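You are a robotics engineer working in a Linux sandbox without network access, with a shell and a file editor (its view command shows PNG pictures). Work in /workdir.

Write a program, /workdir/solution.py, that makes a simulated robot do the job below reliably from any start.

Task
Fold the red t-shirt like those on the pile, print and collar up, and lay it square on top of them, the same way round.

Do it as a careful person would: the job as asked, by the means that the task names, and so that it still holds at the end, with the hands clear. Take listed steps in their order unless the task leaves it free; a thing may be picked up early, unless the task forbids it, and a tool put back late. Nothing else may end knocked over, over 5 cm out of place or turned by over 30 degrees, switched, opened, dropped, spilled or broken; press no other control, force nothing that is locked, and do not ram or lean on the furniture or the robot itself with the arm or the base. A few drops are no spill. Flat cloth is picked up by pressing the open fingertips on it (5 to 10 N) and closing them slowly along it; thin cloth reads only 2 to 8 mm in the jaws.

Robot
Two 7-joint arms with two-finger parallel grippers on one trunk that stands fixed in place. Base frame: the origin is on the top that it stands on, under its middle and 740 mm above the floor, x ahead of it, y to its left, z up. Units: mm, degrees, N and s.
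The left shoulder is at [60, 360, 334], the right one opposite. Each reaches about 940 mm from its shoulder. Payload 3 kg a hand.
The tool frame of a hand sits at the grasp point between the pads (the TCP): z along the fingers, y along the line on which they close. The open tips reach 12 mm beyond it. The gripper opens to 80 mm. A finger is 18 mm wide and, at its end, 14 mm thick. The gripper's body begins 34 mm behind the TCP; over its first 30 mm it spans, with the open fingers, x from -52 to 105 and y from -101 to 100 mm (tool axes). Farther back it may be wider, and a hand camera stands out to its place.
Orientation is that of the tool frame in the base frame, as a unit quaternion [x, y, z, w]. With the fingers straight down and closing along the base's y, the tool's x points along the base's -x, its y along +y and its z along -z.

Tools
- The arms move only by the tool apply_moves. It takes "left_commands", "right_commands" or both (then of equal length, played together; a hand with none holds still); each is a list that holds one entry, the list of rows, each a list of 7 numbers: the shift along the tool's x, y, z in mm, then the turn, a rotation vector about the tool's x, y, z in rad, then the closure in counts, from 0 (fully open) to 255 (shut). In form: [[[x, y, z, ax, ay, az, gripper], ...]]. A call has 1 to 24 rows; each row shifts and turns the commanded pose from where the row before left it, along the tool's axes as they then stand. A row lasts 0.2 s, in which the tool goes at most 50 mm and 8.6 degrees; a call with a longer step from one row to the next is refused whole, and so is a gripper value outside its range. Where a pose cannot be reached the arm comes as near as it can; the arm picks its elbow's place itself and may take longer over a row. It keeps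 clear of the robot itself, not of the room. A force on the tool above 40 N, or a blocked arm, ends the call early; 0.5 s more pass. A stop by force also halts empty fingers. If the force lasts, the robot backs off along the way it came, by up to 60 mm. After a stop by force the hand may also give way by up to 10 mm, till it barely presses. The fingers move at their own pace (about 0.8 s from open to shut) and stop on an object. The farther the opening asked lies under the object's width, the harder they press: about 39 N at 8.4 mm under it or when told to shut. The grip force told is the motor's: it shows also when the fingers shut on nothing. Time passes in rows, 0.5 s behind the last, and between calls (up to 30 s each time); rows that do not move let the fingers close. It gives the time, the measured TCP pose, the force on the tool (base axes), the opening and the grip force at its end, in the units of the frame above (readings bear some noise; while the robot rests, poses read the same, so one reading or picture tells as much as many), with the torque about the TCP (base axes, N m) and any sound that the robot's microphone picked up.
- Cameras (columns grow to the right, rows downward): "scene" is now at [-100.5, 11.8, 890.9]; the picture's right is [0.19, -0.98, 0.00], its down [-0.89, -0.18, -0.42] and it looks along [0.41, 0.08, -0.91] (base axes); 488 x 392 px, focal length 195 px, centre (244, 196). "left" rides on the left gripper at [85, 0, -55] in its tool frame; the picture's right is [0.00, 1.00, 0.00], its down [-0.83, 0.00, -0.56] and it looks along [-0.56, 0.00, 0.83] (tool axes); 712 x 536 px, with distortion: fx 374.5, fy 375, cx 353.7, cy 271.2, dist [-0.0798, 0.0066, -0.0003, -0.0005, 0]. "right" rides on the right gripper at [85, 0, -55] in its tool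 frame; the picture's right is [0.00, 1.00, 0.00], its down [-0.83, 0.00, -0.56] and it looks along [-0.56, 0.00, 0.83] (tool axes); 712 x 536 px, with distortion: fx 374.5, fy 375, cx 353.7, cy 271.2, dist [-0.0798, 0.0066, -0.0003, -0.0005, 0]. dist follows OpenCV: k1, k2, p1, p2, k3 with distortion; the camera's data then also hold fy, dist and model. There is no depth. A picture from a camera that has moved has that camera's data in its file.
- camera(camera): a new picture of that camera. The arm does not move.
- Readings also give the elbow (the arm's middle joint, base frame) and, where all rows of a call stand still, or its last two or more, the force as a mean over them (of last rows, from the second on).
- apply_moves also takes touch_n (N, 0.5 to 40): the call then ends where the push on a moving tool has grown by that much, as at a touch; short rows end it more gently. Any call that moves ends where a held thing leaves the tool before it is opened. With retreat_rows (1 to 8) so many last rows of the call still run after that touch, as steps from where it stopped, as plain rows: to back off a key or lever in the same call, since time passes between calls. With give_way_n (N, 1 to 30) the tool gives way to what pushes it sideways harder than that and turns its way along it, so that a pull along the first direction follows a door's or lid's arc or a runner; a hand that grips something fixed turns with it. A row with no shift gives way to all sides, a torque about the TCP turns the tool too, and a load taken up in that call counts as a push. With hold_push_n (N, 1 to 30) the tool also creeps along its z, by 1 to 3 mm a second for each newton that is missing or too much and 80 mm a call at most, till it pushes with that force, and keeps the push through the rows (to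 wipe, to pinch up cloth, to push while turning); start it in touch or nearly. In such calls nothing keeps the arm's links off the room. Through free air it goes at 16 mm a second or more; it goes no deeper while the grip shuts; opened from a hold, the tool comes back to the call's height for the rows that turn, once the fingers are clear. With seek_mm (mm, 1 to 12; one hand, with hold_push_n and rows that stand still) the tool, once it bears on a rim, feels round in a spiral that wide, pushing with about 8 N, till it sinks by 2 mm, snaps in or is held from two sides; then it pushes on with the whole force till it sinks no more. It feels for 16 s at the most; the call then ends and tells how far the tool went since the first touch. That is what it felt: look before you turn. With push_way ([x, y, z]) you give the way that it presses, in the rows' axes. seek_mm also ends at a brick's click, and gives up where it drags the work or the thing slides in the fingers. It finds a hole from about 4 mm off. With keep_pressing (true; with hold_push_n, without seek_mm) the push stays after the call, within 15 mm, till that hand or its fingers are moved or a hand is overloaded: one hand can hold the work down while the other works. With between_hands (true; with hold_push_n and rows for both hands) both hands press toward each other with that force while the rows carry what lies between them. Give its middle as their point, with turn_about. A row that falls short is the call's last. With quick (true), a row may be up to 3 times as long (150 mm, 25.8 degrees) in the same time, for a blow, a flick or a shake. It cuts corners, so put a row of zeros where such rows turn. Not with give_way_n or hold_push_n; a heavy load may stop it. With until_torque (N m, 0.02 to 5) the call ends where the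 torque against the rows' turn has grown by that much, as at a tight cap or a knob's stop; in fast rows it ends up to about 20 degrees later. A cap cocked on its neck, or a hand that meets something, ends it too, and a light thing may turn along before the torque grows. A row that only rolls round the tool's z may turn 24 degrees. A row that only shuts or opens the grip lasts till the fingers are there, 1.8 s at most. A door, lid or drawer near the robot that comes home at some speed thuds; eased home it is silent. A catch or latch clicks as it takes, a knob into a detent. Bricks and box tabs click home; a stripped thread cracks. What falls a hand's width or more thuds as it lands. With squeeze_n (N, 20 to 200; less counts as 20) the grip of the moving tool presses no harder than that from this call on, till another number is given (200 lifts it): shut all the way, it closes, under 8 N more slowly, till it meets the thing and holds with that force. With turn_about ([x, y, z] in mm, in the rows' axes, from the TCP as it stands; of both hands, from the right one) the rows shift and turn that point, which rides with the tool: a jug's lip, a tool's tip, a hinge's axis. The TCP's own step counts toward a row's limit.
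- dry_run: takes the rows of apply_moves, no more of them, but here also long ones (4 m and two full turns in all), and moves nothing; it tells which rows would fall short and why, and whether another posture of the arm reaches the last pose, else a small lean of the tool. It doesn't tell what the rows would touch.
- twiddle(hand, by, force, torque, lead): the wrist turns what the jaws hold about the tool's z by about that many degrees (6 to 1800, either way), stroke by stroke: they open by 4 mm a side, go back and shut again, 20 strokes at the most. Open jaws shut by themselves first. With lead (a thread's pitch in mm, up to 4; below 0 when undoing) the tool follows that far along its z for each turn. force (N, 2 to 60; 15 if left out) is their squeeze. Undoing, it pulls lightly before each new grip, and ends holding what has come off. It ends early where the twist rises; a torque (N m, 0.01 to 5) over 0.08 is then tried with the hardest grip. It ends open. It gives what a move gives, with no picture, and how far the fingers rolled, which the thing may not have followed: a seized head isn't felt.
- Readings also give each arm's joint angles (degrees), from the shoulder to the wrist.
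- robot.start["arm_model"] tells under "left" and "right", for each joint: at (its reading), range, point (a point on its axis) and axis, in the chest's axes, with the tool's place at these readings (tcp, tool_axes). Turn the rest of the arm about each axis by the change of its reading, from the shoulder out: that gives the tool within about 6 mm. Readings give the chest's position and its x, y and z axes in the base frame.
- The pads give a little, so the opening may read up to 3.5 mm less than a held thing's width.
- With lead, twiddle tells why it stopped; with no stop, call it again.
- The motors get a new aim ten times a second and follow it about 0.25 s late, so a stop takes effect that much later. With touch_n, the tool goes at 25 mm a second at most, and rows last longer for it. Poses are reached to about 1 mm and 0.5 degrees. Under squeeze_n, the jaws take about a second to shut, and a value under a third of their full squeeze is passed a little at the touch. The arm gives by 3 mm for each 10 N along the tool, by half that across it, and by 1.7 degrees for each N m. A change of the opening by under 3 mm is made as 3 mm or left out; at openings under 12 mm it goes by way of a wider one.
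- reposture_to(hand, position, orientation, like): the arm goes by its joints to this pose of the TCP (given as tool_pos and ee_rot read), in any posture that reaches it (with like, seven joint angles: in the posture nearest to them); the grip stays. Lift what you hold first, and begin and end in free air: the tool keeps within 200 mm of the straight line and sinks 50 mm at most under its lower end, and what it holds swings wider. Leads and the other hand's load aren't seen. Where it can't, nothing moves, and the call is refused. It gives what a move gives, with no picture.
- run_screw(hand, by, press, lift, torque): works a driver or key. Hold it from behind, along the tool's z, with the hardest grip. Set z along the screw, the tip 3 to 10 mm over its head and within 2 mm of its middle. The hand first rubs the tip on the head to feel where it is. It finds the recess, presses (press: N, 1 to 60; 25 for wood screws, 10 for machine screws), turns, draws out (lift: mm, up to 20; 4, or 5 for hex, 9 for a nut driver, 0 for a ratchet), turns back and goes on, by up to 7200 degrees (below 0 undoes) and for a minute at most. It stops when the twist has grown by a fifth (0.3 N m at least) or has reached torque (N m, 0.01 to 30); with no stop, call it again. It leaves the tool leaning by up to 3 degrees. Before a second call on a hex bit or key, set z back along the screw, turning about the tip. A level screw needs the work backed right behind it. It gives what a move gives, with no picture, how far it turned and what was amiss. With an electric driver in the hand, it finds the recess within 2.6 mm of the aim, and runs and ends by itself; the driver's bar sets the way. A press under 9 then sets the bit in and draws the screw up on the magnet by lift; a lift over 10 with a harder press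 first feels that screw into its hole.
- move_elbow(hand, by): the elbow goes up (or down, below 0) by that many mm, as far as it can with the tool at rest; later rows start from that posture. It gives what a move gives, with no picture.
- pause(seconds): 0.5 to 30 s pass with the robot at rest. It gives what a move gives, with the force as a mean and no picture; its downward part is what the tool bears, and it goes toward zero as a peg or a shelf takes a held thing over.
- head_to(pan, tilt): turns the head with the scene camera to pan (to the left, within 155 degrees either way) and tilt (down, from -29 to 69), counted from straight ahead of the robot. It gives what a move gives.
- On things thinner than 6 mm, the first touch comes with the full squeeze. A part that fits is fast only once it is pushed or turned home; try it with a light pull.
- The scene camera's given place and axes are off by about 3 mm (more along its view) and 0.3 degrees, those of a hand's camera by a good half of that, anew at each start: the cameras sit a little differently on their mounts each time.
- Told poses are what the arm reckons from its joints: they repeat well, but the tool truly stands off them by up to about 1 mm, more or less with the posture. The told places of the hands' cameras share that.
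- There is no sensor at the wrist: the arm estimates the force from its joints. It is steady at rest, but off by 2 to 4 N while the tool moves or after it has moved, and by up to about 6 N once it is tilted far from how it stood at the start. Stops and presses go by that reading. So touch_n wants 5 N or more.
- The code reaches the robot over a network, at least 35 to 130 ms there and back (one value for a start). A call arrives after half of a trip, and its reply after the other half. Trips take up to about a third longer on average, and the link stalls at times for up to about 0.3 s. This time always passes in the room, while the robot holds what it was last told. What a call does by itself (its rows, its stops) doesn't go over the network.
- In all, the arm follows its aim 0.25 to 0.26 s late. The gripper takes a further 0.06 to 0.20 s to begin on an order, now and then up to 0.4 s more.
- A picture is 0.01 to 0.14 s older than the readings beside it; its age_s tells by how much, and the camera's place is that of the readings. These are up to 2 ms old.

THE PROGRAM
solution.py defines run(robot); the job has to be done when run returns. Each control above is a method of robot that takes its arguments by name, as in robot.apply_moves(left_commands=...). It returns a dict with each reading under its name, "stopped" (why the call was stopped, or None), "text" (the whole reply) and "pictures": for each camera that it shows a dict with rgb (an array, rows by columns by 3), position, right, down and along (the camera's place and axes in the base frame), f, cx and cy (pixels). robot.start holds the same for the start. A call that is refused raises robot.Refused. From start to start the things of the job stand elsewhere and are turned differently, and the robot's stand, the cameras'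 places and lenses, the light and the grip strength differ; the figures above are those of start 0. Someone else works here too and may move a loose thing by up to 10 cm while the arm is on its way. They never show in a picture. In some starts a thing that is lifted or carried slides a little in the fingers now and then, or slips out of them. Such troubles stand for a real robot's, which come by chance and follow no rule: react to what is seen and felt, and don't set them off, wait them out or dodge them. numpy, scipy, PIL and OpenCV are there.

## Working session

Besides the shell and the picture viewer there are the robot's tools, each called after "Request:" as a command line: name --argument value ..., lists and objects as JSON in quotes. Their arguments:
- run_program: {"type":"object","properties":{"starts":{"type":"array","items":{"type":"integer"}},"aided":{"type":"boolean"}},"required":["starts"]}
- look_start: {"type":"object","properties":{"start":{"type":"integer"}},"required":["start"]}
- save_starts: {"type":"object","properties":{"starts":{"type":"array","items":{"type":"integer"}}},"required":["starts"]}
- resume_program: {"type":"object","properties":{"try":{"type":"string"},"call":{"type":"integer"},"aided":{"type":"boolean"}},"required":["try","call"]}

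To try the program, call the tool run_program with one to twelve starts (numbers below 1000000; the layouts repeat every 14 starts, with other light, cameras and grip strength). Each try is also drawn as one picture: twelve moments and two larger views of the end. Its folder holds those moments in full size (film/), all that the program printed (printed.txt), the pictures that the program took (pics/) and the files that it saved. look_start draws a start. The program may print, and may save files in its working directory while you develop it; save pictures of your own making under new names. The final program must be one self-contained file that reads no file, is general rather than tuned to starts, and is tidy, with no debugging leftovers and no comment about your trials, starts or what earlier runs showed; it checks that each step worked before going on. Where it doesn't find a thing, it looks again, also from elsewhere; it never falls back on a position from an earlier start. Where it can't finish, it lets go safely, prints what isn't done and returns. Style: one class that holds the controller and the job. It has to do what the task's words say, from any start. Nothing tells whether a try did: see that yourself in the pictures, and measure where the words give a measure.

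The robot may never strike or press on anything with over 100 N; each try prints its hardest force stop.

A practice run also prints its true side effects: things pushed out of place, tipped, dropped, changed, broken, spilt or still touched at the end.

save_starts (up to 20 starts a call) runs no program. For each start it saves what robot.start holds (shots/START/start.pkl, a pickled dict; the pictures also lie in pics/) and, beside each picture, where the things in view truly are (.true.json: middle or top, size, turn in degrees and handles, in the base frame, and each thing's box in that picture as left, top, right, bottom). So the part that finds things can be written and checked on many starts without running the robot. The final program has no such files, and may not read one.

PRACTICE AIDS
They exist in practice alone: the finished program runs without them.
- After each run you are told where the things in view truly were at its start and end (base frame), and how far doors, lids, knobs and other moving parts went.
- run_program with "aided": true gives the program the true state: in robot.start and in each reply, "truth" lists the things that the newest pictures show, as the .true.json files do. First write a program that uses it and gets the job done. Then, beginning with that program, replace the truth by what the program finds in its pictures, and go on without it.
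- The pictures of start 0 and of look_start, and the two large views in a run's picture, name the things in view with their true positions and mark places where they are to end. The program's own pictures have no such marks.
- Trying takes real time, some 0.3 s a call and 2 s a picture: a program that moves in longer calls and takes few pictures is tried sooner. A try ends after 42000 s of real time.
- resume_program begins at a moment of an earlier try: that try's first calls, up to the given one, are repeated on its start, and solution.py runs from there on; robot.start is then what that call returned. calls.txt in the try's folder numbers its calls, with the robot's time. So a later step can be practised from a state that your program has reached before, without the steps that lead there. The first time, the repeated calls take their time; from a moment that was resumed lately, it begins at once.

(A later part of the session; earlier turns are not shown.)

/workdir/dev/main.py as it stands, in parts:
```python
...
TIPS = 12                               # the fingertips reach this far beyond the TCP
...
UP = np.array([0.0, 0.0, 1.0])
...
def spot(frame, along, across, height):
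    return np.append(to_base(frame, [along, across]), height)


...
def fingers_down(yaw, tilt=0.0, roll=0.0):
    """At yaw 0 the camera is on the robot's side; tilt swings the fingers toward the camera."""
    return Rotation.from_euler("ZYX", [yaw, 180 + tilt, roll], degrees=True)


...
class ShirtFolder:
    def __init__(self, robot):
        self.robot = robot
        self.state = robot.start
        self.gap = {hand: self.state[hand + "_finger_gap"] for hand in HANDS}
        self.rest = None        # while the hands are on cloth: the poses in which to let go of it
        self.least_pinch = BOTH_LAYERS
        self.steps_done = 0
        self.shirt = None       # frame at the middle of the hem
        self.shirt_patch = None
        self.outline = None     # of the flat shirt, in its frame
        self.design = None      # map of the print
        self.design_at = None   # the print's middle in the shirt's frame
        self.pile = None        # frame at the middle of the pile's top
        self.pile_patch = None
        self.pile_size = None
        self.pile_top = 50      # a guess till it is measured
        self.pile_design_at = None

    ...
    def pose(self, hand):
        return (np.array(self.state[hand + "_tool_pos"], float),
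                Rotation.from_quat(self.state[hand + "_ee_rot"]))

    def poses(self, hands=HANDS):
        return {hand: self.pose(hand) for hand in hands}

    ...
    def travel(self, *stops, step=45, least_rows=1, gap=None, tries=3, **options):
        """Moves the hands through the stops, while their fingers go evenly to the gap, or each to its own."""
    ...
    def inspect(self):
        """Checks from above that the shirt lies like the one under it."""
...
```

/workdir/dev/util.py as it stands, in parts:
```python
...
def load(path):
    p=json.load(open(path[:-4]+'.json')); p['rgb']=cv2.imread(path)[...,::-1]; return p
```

View /tmp/m.png

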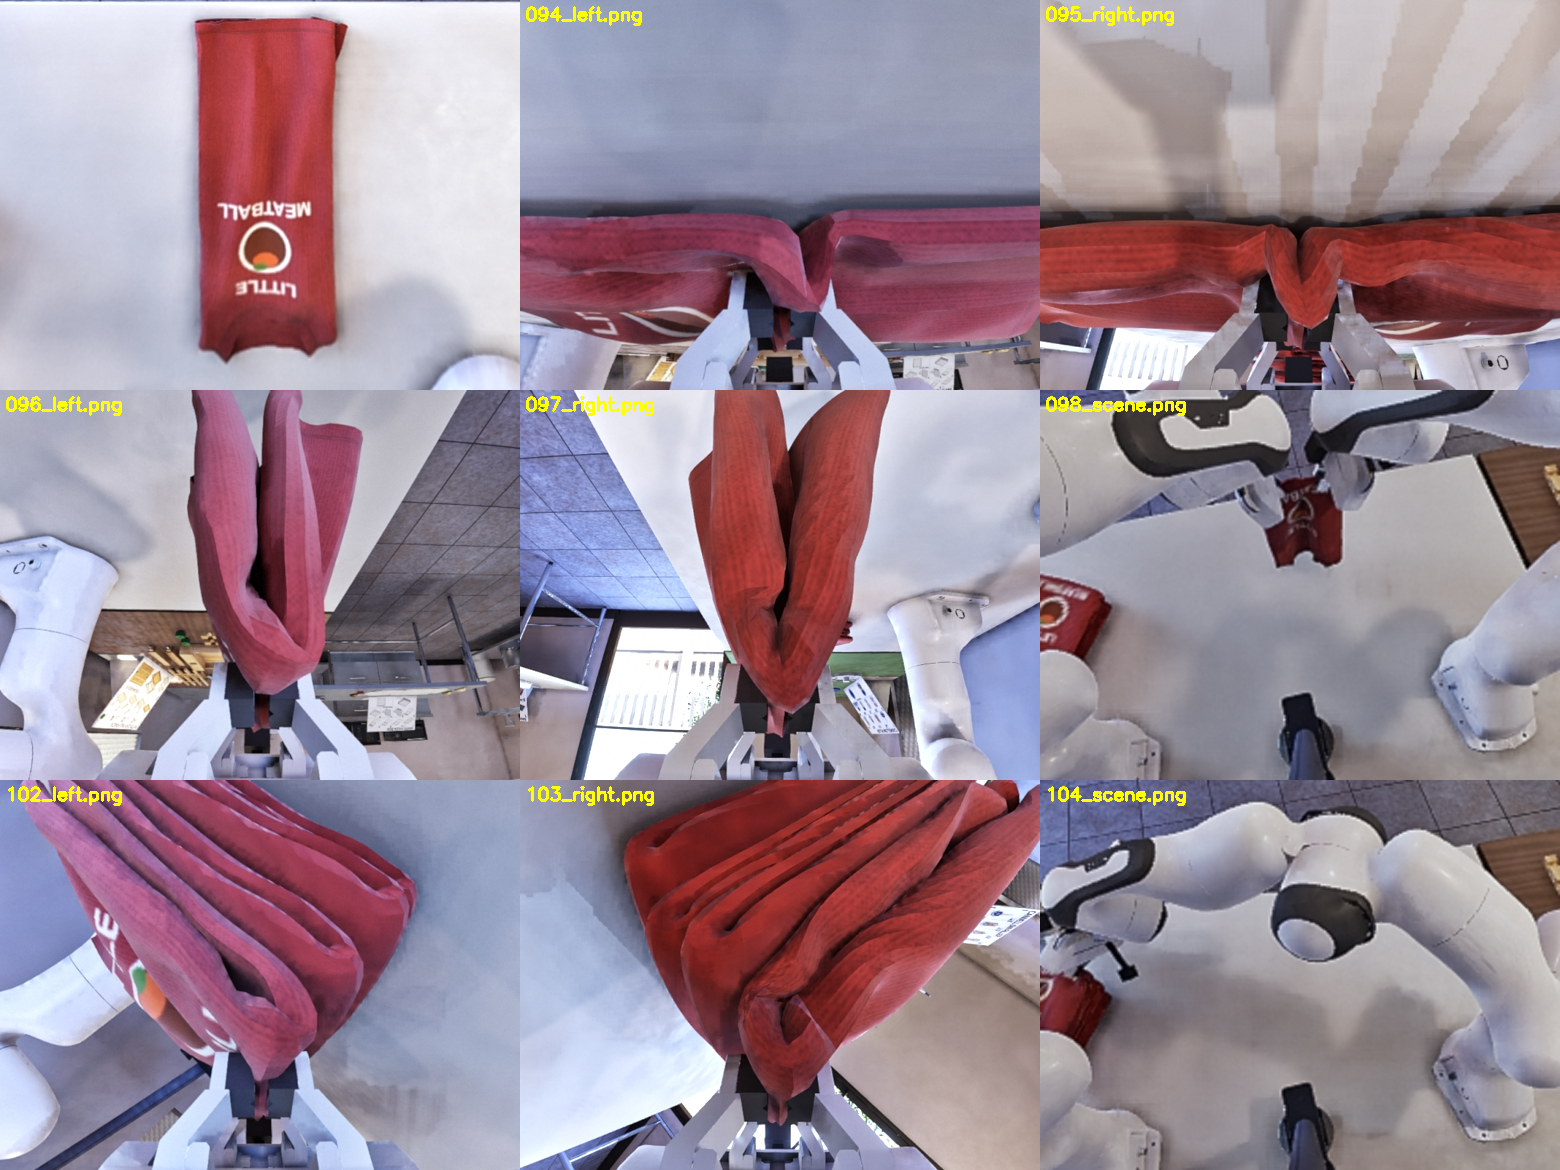

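```bash
cd /workdir && cat dev/mkvar.py dev/var.py | cut -c1-220 | head -90; for f in dev/main_020.py dev/final_027.py dev/main_037.py dev/final_038.py; do echo $f $(grep -E "^GRIP_ACROSS|^GRIP_SPLAY|^CARRY_SPLAY" $f | cut -c1-20); done; for r in $(ls runs | cut -c1-3 | uniq); do f=$(ls -d runs/${r}_* | head -1)/solution.py; echo -n "$r:$(grep -hE '^GRIP_ACROSS' $f 2>/dev/null | tail -1 | awk '{print $3}') "; done
```

```text
import pickle,numpy as np
def mk(V,extra=''):
    keys={n:np.round(pickle.load(open(f'/workdir/shots/{n}/start.pkl','rb'))['pictures']['scene']['position'],1).tolist() for n in V}
    assert len({tuple(k) for k in keys.values()})==len(V)
    open('/workdir/dev/var.py','w').write(f'''
_K={keys}
_V={V}
_run=run
def run(robot):
    n=min(_K,key=lambda n:np.linalg.norm(np.array(_K[n])-robot.start['pictures']['scene']['position'])); globals().update(_V[n]); print('  NOTE variant',n,_V[n])
    _run(robot)
'''+extra)
    open('/workdir/solution.py','w').write(''.join(open(f'/workdir/dev/{f}.py').read() for f in('main','hooks','var')))

_K={0: [-100.5, 11.8, 890.9], 1: [-99.4, 0.2, 890.8], 6: [-101.2, 9.7, 890.0], 7: [-98.9, -8.3, 891.9], 2: [-104.6, -15.2, 888.4], 3: [-100.7, 4.9, 889.9], 5: [-102.4, 6.8, 888.7], 8: [-102.6, 8.1, 888.7], 9: [-102.2, -8
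_V={0: {'FAULT': ('pinch', 1, 1, None)}, 1: {'FAULT': ('pinch', 2, 1, None)}, 6: {'FAULT': ('pinch', 3, 1, None)}, 7: {'FAULT': ('pinch', 3, 0.6, None)}, 2: {'FAULT': ('pile', 2, (-50, 60), 10)}, 3: {'FAULT': ('pile', 2,
_run=run
def run(robot):
    n=min(_K,key=lambda n:np.linalg.norm(np.array(_K[n])-robot.start['pictures']['scene']['position'])); globals().update(_V[n]); print('  NOTE variant',n,_V[n])
    _run(robot)

_travel=ShirtFolder.travel
_count={}
def travel(s,*stops,**o):
    who=_sys._getframe(1).f_code.co_name
    _count[who]=_count.get(who,0)+1
    if (who,_count[who])==FAULT[:2]:
        way=s.plan(stops,o.get('step',45),o.get('least_rows',1))
        if FAULT[2]<1: _travel(s,*way[:max(1,int(len(way)*FAULT[2]))],step=50)
        else: _travel(s,*stops,**o)
        if FAULT[3]:
            h=FAULT[3]; _travel(s,s.poses([h]),gap=40); _travel(s,s.shifted(s.poses([h]),15*UP),least_rows=3); _travel(s,s.poses([h]),gap=0)
        s.picture('scene')
        raise RuntimeError('injected')
    _travel(s,*stops,**o)
ShirtFolder.travel=travel
def _falsify(frame,patch,d,turn):
    patch['mask']=np.roll(patch['mask'],np.round(np.array(d)/CELL).astype(int),(0,1)); patch['centre']=patch['centre']+d
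    return frame+[*d,turn]
_mp=ShirtFolder.measure_pile
def measure_pile(s):
    _mp(s); _count['pile']=_count.get('pile',0)+1
    if FAULT[:2]==('pile',_count['pile']): s.pile=_falsify(s.pile,s.pile_patch,*FAULT[2:])
ShirtFolder.measure_pile=measure_pile
_ls=ShirtFolder.locate_shirt
def locate_shirt(s):
    _ls(s); _count['shirt']=_count.get('shirt',0)+1
    if FAULT[:2]==('shirt',_count['shirt']): s.shirt=_falsify(s.shirt,s.shirt_patch,*FAULT[2:])
ShirtFolder.locate_shirt=locate_shirt
dev/main_020.py GRIP_ACROSS = 48
dev/final_027.py GRIP_ACROSS = 35 GRIP_SPLAY = 23 CARRY_SPLAY = 27
dev/main_037.py GRIP_ACROSS = 35 GRIP_SPLAY = 23 CARRY_SPLAY = 27
dev/final_038.py GRIP_ACROSS = 35 GRIP_SPLAY = 23 CARRY_SPLAY = 27
002: 003: 004: 005: 006: 007: 008: 009: 010: 011: 012: 013: 014: 015: 016: 017:48 018:48 019:48 020:48 021:48 022:39 023:39 024:39 026:39 027:35 028: 029: 030:35 031:35 032:35 033:35 034:35 035:35 036:35 037:35 038:35 039: 040:35 041:35 042:35 043:35 044:35 045:35 046:35 047: 048: 049: 050: 051: 052: 053: 054: 055: 056:35 057:35 058:35 059:35 060:35 061:35 062:35 063:35 064:35 065:35 066:35 067:35 068: 069: 070: 071: 072:35 073: 074: 075: 076:35 077:35 078:35 079:35 080:35 081:35 082:35 083:35 084: 085: 086: 087: 088: 
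```

```bash
cd /workdir && python3 - <<'E'
import pickle,gzip,numpy as np
st=pickle.load(gzip.open('runs/080_start8410/state_89.pkl' if False else sorted(__import__('glob').glob('runs/080_start8410/state_*.pkl'),key=lambda f:int(f.split('_')[-1][:-4]))[-1]))
keep={k:np.round(np.asarray(st[k],float),3).tolist() for k in('design','design_at','pile_size','pile_design_at')}
open('dev/known.py','w').write('\nKNOWN='+repr(keep)+'\n')
print({k:(v if k!='design' else np.shape(v)) for k,v in keep.items()},st['pile'],st['pile_top'])
E
cat > dev/sm.py <<'E'

def run(robot):
    s=ShirtFolder(robot)
    for k,v in KNOWN.items(): setattr(s,k,np.array(v,np.float32 if k=='design' else float))
    s.pile_top=55
    s.pile=np.array([327,459,-29.]) if s.pose('left')[0][0]>372 and s.pose('left')[0][1]<500 else np.array([324,521,-8.])
    def look():
        try: s.inspect()
        except RuntimeError as e: print(e)
    look()
    turn=fingers_down(s.pile[2]-180,-TILT)
    def hand_at(along,height):
        return {"left":(spot(s.pile,along,0,s.pile_top+height)-turn.apply(TIPS*UP),turn)}
    s.travel(hand_at(130,200))
    for along in ALONG:
        s.travel(hand_at(along,70),gap=G0)
        s.travel(hand_at(along,45),hand_at(along,30),step=10)
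        s.travel(s.poses(['left']),least_rows=2,hold_push_n=3)
        s.travel(s.poses(['left']),least_rows=4,gap=80,hold_push_n=3)
        s.travel(hand_at(along,70),step=25)
    s.travel(hand_at(130,200))
    look()
E
cat dev/main.py dev/hooks.py dev/known.py dev/sm.py > solution.py; echo "TILT=30;ALONG=(35,-30);G0=50" >> solution.py
```

```text
{'design': (83, 77), 'design_at': [-295.66, -2.37], 'pile_size': [221.59, 185.163], 'pile_design_at': [36.638, -3.732]} [325.51105716 453.86851647 -30.        ] 58
```

Request:
resume_program --try "083_start11210" --call 90 --aided true

```text
start 11210: the program ran to its end; ended at 200 s after 18 calls; force stops 0; side effects: none; picture: runs/089_start11210/film.png
truly, at the start (base frame, mm): red t-shirt middle [288.0, -27.0, 2.0], its own corners (two of the hem, then the upper outer ends) [[558.0, -118.0, 2.0], [460.0, 200.0, 2.0], [105.0, 181.0, 3.0], [253.0, -302.0, 3.0]], the middle of its top edge [94.0, -86.0, 2.0], 100% lying open; folded red t-shirt middle [327.0, 459.0, 52.0], turned 61.0 degrees; folded red t-shirt middle [329.0, 463.0, 31.0], turned 62.0 degrees; folded red t-shirt middle [322.0, 460.0, 10.0], turned 59.0 degrees
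truly, at the end (base frame, mm): red t-shirt middle [337.0, 449.0, 75.0], its own corners (two of the hem, then the upper outer ends) [[241.0, 464.0, 72.0], [270.0, 507.0, 69.0], [279.0, 412.0, 76.0], [296.0, 467.0, 67.0]], the middle of its top edge [239.0, 490.0, 64.0], 26% lying open; folded red t-shirt middle [327.0, 459.0, 52.0], turned 61.0 degrees; folded red t-shirt middle [329.0, 463.0, 31.0], turned 62.0 degrees; folded red t-shirt middle [322.0, 460.0, 10.0], turned 59.0 degrees
[164.9 797s] look_down:389 n1 l: [378,477,349] F[-1,1,-1] g80.1 j[-52,-24,28,136,8,91,-10] ex51 | 
   truth left {'name': 'red t-shirt','centre': [339,451,78],'corners': [[463,481,66],[274,573,74],[215,426,86],[386,340,80]],'top_z': 105,'own_corners': [[241,463,75],[272,506,71],[281,419,80],[301,468,69]],'lies_open': 0.26,'neck': [241,491,64]}
   truth left {'name': 'folded red t-shirt','centre': [327,459,52],'yaw': 61}
  NOTE score=0.39 design=[357.4 438.3 -22.5]
the print doesn't show smooth on top
[170.7 801s] run:787 n24 l: [432,413,284] F[0,1,0] g80.1 j[-9,-16,-1,142,4,72,-168] ex49 | 
[172.9 802s] run:787 n8 l: [445,393,265] F[1,3,0] g80.1 j[-1,-7,3,135,-14,79,-202] ex106 | 
[174.3 803s] run:789 n4 l: [362,438,136] F[0,2,0] g49.9 j[-5,-4,-2,155,-21,56,-200] ex122 | 
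[176.0 814s] run:790 n5 l: [363,440,95] F[1,3,1] g49.9 j[-5,4,-2,155,-23,49,-197] ex162 | 
[177.0 827s] run:791 n2 l: [362,440,94] F[0,2,1] g49.9 j[-5,4,-2,155,-23,48,-197] ex163 | 
[183.4 920s] run:792 n4 l: [361,441,90] OFF[-1,1,-4],0 F[2,2,1] g79.3 j[-6,5,-2,155,-24,48,-197] ex166 | 
[184.4 930s] run:793 n2 l: [362,439,135] F[0,2,1] g79.6 j[-5,-4,-2,155,-21,55,-200] ex122 | 
[185.4 934s] run:789 n2 l: [305,470,135] F[2,2,-1] g49.4 j[-9,-12,-6,165,-27,53,-202] ex76 | 
[187.0 943s] run:790 n5 l: [306,471,95] F[2,1,1] g49.4 j[-10,-2,-6,164,-30,45,-198] ex126 | 
[188.0 955s] run:791 n2 l: [306,471,95] F[2,2,0] g49.4 j[-10,-2,-6,164,-30,45,-198] ex126 | 
[190.2 982s] run:792 n4 l: [304,473,90] OFF[-2,2,-4],0 F[0,2,2] g79.8 j[-10,-2,-6,164,-31,44,-198] ex131 | 
[191.2 994s] run:793 n2 l: [306,470,136] F[1,1,-2] g80.1 j[-8,-12,-6,164,-27,53,-202] ex76 | 
[192.8 999s] run:794 n5 l: [447,393,264] F[2,3,-1] g80.1 j[0,-6,1,134,-13,80,-202] ex109 | 
[198.3 1002s] look_down:389 n24 l: [392,459,330] F[1,2,0] g80.1 j[-37,-33,23,148,3,71,-51] ex-7 | 
[200.3 1003s] look_down:389 n7 l: [378,478,350] F[-1,1,-2] g80.1 j[-51,-24,27,136,7,91,-9] ex50 | 
   truth left {'name': 'red t-shirt','centre': [337,449,75],'corners': [[463,481,68],[273,571,76],[209,428,83],[386,339,80]],'top_z': 98,'own_corners': [[241,464,72],[270,507,69],[279,412,76],[296,467,67]],'lies_open': 0.26,'neck': [239,490,64]}
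   truth left {'name': 'folded red t-shirt','centre': [327,459,52],'yaw': 61}
  NOTE score=0.65 design=[356.4 440.3 -25. ]
  NOTE off=[-1.9  1.6] yaw=4.0 lo=[-114.3  -95.4] hi=[119.3  88. ]
Done: the folded shirt lies 2 mm and 4 degrees off the pile, with 9 mm overhang.
```

Request:
resume_program --try "083_start11205" --call 90 --aided true

```text
start 11205: the program ran to its end; ended at 197 s after 18 calls; force stops 0; side effects: none; picture: runs/090_start11205/film.png
truly, at the start (base frame, mm): red t-shirt middle [286.0, 2.0, 2.0], its own corners (two of the hem, then the upper outer ends) [[533.0, -141.0, 2.0], [500.0, 191.0, 2.0], [147.0, 242.0, 3.0], [196.0, -260.0, 3.0]], the middle of its top edge [84.0, -17.0, 2.0], 100% lying open; folded red t-shirt middle [324.0, 521.0, 52.0], turned 82.0 degrees; folded red t-shirt middle [321.0, 533.0, 31.0], turned 83.0 degrees; folded red t-shirt middle [315.0, 530.0, 10.0], turned 81.0 degrees
truly, at the end (base frame, mm): red t-shirt middle [333.0, 518.0, 75.0], its own corners (two of the hem, then the upper outer ends) [[237.0, 488.0, 72.0], [248.0, 544.0, 72.0], [274.0, 482.0, 84.0], [282.0, 552.0, 79.0]], the middle of its top edge [232.0, 540.0, 64.0], 27% lying open; folded red t-shirt middle [324.0, 521.0, 52.0], turned 82.0 degrees; folded red t-shirt middle [321.0, 533.0, 31.0], turned 83.0 degrees; folded red t-shirt middle [315.0, 530.0, 10.0], turned 81.0 degrees
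[160.9 697s] look_down:389 n1 l: [370,549,349] F[0,-3,-1] g79.9 j[-50,-18,17,132,4,90,-4] ex66 | 
   truth left {'name': 'red t-shirt','centre': [334,519,76],'corners': [[438,590,71],[239,623,78],[236,424,75],[422,434,80]],'top_z': 105,'own_corners': [[238,489,72],[249,544,73],[274,483,85],[283,552,81]],'lies_open': 0.27,'neck': [232,540,64]}
   truth left {'name': 'folded red t-shirt','centre': [324,521,52],'yaw': 82}
  NOTE score=0.41 design=[358.6 520.1  -6.5]
the print doesn't show smooth on top
[166.7 701s] run:787 n24 l: [441,511,283] F[1,-3,-1] g79.9 j[-14,-9,-9,134,3,74,-168] ex85 | 
[168.6 702s] run:787 n6 l: [459,502,266] F[2,-3,0] g79.9 j[-9,0,-5,127,-11,81,-198] ex139 | 
[170.7 704s] run:789 n4 l: [365,516,135] F[0,-1,-2] g49.8 j[-12,2,-9,148,-16,58,-197] ex145 | 
[172.3 711s] run:790 n5 l: [364,516,96] F[2,-2,0] g49.8 j[-12,8,-9,148,-17,52,-196] ex179 | 
[173.3 723s] run:791 n2 l: [364,515,95] F[2,-2,0] g49.8 j[-12,8,-9,149,-17,51,-196] ex179 | 
[179.7 809s] run:792 n4 l: [360,516,88] OFF[-4,0,-7],0 F[1,-1,1] g79.9 j[-13,9,-9,149,-17,50,-195] ex183 | 
[180.6 818s] run:793 n2 l: [364,515,135] F[2,-2,-2] g79.9 j[-12,1,-8,149,-16,58,-197] ex144 | 
[181.6 818s] run:789 n2 l: [300,524,135] F[2,-2,-1] g49.5 j[-15,-6,-11,159,-22,56,-197] ex99 | 
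[183.2 825s] run:790 n5 l: [301,524,96] F[0,-2,-1] g49.5 j[-15,1,-12,158,-22,48,-196] ex140 | 
[184.2 835s] run:791 n2 l: [299,524,94] F[1,-2,0] g49.5 j[-15,1,-12,159,-23,48,-196] ex141 | 
[186.3 862s] run:792 n4 l: [297,525,90] OFF[-2,1,-4],0 F[2,-2,1] g79.9 j[-16,2,-12,159,-23,47,-196] ex144 | 
[187.3 870s] run:793 n2 l: [299,524,135] F[0,-1,-3] g79.9 j[-15,-7,-12,159,-22,56,-198] ex98 | 
[189.7 871s] run:794 n5 l: [458,503,266] F[0,-1,0] g79.9 j[-9,0,-6,127,-11,82,-198] ex140 | 
[195.0 874s] look_down:389 n24 l: [385,541,334] F[2,-2,-2] g79.9 j[-42,-24,16,140,-3,75,-34] ex34 | 
[196.8 875s] look_down:389 n6 l: [370,549,350] F[2,-2,-2] g79.9 j[-48,-18,15,132,3,90,-4] ex63 | 
   truth left {'name': 'red t-shirt','centre': [333,518,75],'corners': [[437,590,71],[239,625,77],[236,422,73],[422,433,82]],'top_z': 103,'own_corners': [[237,488,72],[248,544,72],[274,482,84],[282,552,79]],'lies_open': 0.27,'neck': [232,540,64]}
   truth left {'name': 'folded red t-shirt','centre': [324,521,52],'yaw': 82}
  NOTE score=0.45 design=[353.5 515.8 -10. ]
  NOTE off=[-6.7  2.7] yaw=-2.0 lo=[-114.5 -113.5] hi=[116.8  93.5]
Done: the folded shirt lies 7 mm and 2 degrees off the pile, with 21 mm overhang.
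```

```bash
cd /workdir && cp dev/final_083.py solution.py; for f in runs/089*/printed.txt runs/090*/printed.txt; do grep -v "truth" $f | cut -c1-130; done; K=2 python3 dev/ev.py 089 090; cp /tmp/e.png /tmp/e0.png; python3 dev/ev.py 089 090; python3 -c "
import cv2,numpy as np
cv2.imwrite('/tmp/m.png',np.hstack([cv2.imread('/tmp/e0.png'),cv2.imread('/tmp/e.png')]))"
```

```text
[164.9 797s] look_down:389 n1 l: [378,477,349] F[-1,1,-1] g80.1 j[-52,-24,28,136,8,91,-10] ex51 | 
  NOTE score=0.39 design=[357.4 438.3 -22.5]
the print doesn't show smooth on top
[170.7 801s] run:787 n24 l: [432,413,284] F[0,1,0] g80.1 j[-9,-16,-1,142,4,72,-168] ex49 | 
[172.9 802s] run:787 n8 l: [445,393,265] F[1,3,0] g80.1 j[-1,-7,3,135,-14,79,-202] ex106 | 
[174.3 803s] run:789 n4 l: [362,438,136] F[0,2,0] g49.9 j[-5,-4,-2,155,-21,56,-200] ex122 | 
[176.0 814s] run:790 n5 l: [363,440,95] F[1,3,1] g49.9 j[-5,4,-2,155,-23,49,-197] ex162 | 
[177.0 827s] run:791 n2 l: [362,440,94] F[0,2,1] g49.9 j[-5,4,-2,155,-23,48,-197] ex163 | 
[183.4 920s] run:792 n4 l: [361,441,90] OFF[-1,1,-4],0 F[2,2,1] g79.3 j[-6,5,-2,155,-24,48,-197] ex166 | 
[184.4 930s] run:793 n2 l: [362,439,135] F[0,2,1] g79.6 j[-5,-4,-2,155,-21,55,-200] ex122 | 
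[185.4 934s] run:789 n2 l: [305,470,135] F[2,2,-1] g49.4 j[-9,-12,-6,165,-27,53,-202] ex76 | 
[187.0 943s] run:790 n5 l: [306,471,95] F[2,1,1] g49.4 j[-10,-2,-6,164,-30,45,-198] ex126 | 
[188.0 955s] run:791 n2 l: [306,471,95] F[2,2,0] g49.4 j[-10,-2,-6,164,-30,45,-198] ex126 | 
[190.2 982s] run:792 n4 l: [304,473,90] OFF[-2,2,-4],0 F[0,2,2] g79.8 j[-10,-2,-6,164,-31,44,-198] ex131 | 
[191.2 994s] run:793 n2 l: [306,470,136] F[1,1,-2] g80.1 j[-8,-12,-6,164,-27,53,-202] ex76 | 
[192.8 999s] run:794 n5 l: [447,393,264] F[2,3,-1] g80.1 j[0,-6,1,134,-13,80,-202] ex109 | 
[198.3 1002s] look_down:389 n24 l: [392,459,330] F[1,2,0] g80.1 j[-37,-33,23,148,3,71,-51] ex-7 | 
[200.3 1003s] look_down:389 n7 l: [378,478,350] F[-1,1,-2] g80.1 j[-51,-24,27,136,7,91,-9] ex50 | 
  NOTE score=0.65 design=[356.4 440.3 -25. ]
  NOTE off=[-1.9  1.6] yaw=4.0 lo=[-114.3  -95.4] hi=[119.3  88. ]
Done: the folded shirt lies 2 mm and 4 degrees off the pile, with 9 mm overhang.
[160.9 697s] look_down:389 n1 l: [370,549,349] F[0,-3,-1] g79.9 j[-50,-18,17,132,4,90,-4] ex66 | 
  NOTE score=0.41 design=[358.6 520.1  -6.5]
the print doesn't show smooth on top
[166.7 701s] run:787 n24 l: [441,511,283] F[1,-3,-1] g79.9 j[-14,-9,-9,134,3,74,-168] ex85 | 
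[168.6 702s] run:787 n6 l: [459,502,266] F[2,-3,0] g79.9 j[-9,0,-5,127,-11,81,-198] ex139 | 
[170.7 704s] run:789 n4 l: [365,516,135] F[0,-1,-2] g49.8 j[-12,2,-9,148,-16,58,-197] ex145 | 
[172.3 711s] run:790 n5 l: [364,516,96] F[2,-2,0] g49.8 j[-12,8,-9,148,-17,52,-196] ex179 | 
[173.3 723s] run:791 n2 l: [364,515,95] F[2,-2,0] g49.8 j[-12,8,-9,149,-17,51,-196] ex179 | 
[179.7 809s] run:792 n4 l: [360,516,88] OFF[-4,0,-7],0 F[1,-1,1] g79.9 j[-13,9,-9,149,-17,50,-195] ex183 | 
[180.6 818s] run:793 n2 l: [364,515,135] F[2,-2,-2] g79.9 j[-12,1,-8,149,-16,58,-197] ex144 | 
[181.6 818s] run:789 n2 l: [300,524,135] F[2,-2,-1] g49.5 j[-15,-6,-11,159,-22,56,-197] ex99 | 
[183.2 825s] run:790 n5 l: [301,524,96] F[0,-2,-1] g49.5 j[-15,1,-12,158,-22,48,-196] ex140 | 
[184.2 835s] run:791 n2 l: [299,524,94] F[1,-2,0] g49.5 j[-15,1,-12,159,-23,48,-196] ex141 | 
[186.3 862s] run:792 n4 l: [297,525,90] OFF[-2,1,-4],0 F[2,-2,1] g79.9 j[-16,2,-12,159,-23,47,-196] ex144 | 
[187.3 870s] run:793 n2 l: [299,524,135] F[0,-1,-3] g79.9 j[-15,-7,-12,159,-22,56,-198] ex98 | 
[189.7 871s] run:794 n5 l: [458,503,266] F[0,-1,0] g79.9 j[-9,0,-6,127,-11,82,-198] ex140 | 
[195.0 874s] look_down:389 n24 l: [385,541,334] F[2,-2,-2] g79.9 j[-42,-24,16,140,-3,75,-34] ex34 | 
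[196.8 875s] look_down:389 n6 l: [370,549,350] F[2,-2,-2] g79.9 j[-48,-18,15,132,3,90,-4] ex63 | 
  NOTE score=0.45 design=[353.5 515.8 -10. ]
  NOTE off=[-6.7  2.7] yaw=-2.0 lo=[-114.5 -113.5] hi=[116.8  93.5]
Done: the folded shirt lies 7 mm and 2 degrees off the pile, with 21 mm overhang.
089_start11210 corners [[108,85,66],[-102,74,74],[-82,-83,86],[109,-75,80]] hem [[-77,-38],[-71,14]] neck [-91,-14] mid [14,-1] top 105 0.26
090_start11205 corners [[103,84,71],[-98,89,78],[-74,-108,75],[109,-73,80]] hem [[-81,-44],[-77,12]] neck [-94,6] mid [10,-1] top 105 0.27
089_start11210 corners [[108,85,68],[-102,72,76],[-88,-84,83],[110,-76,80]] hem [[-78,-37],[-73,14]] neck [-92,-16] mid [14,-4] top 98 0.26
090_start11205 corners [[102,84,71],[-99,91,77],[-73,-110,73],[109,-74,82]] hem [[-82,-45],[-78,12]] neck [-94,6] mid [9,-2] top 103 0.27
```

View /tmp/m.png

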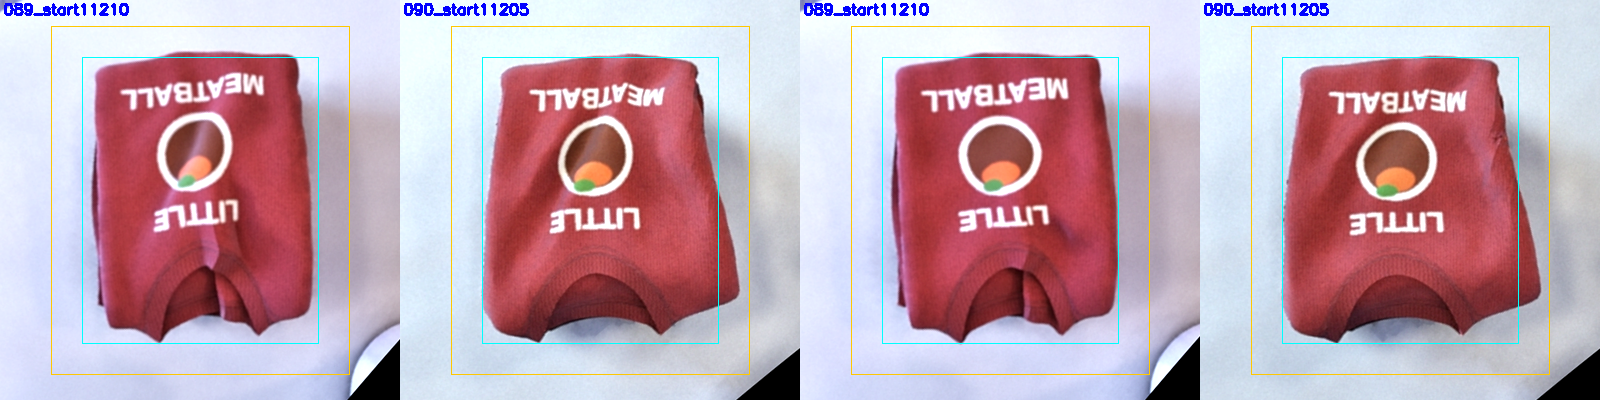

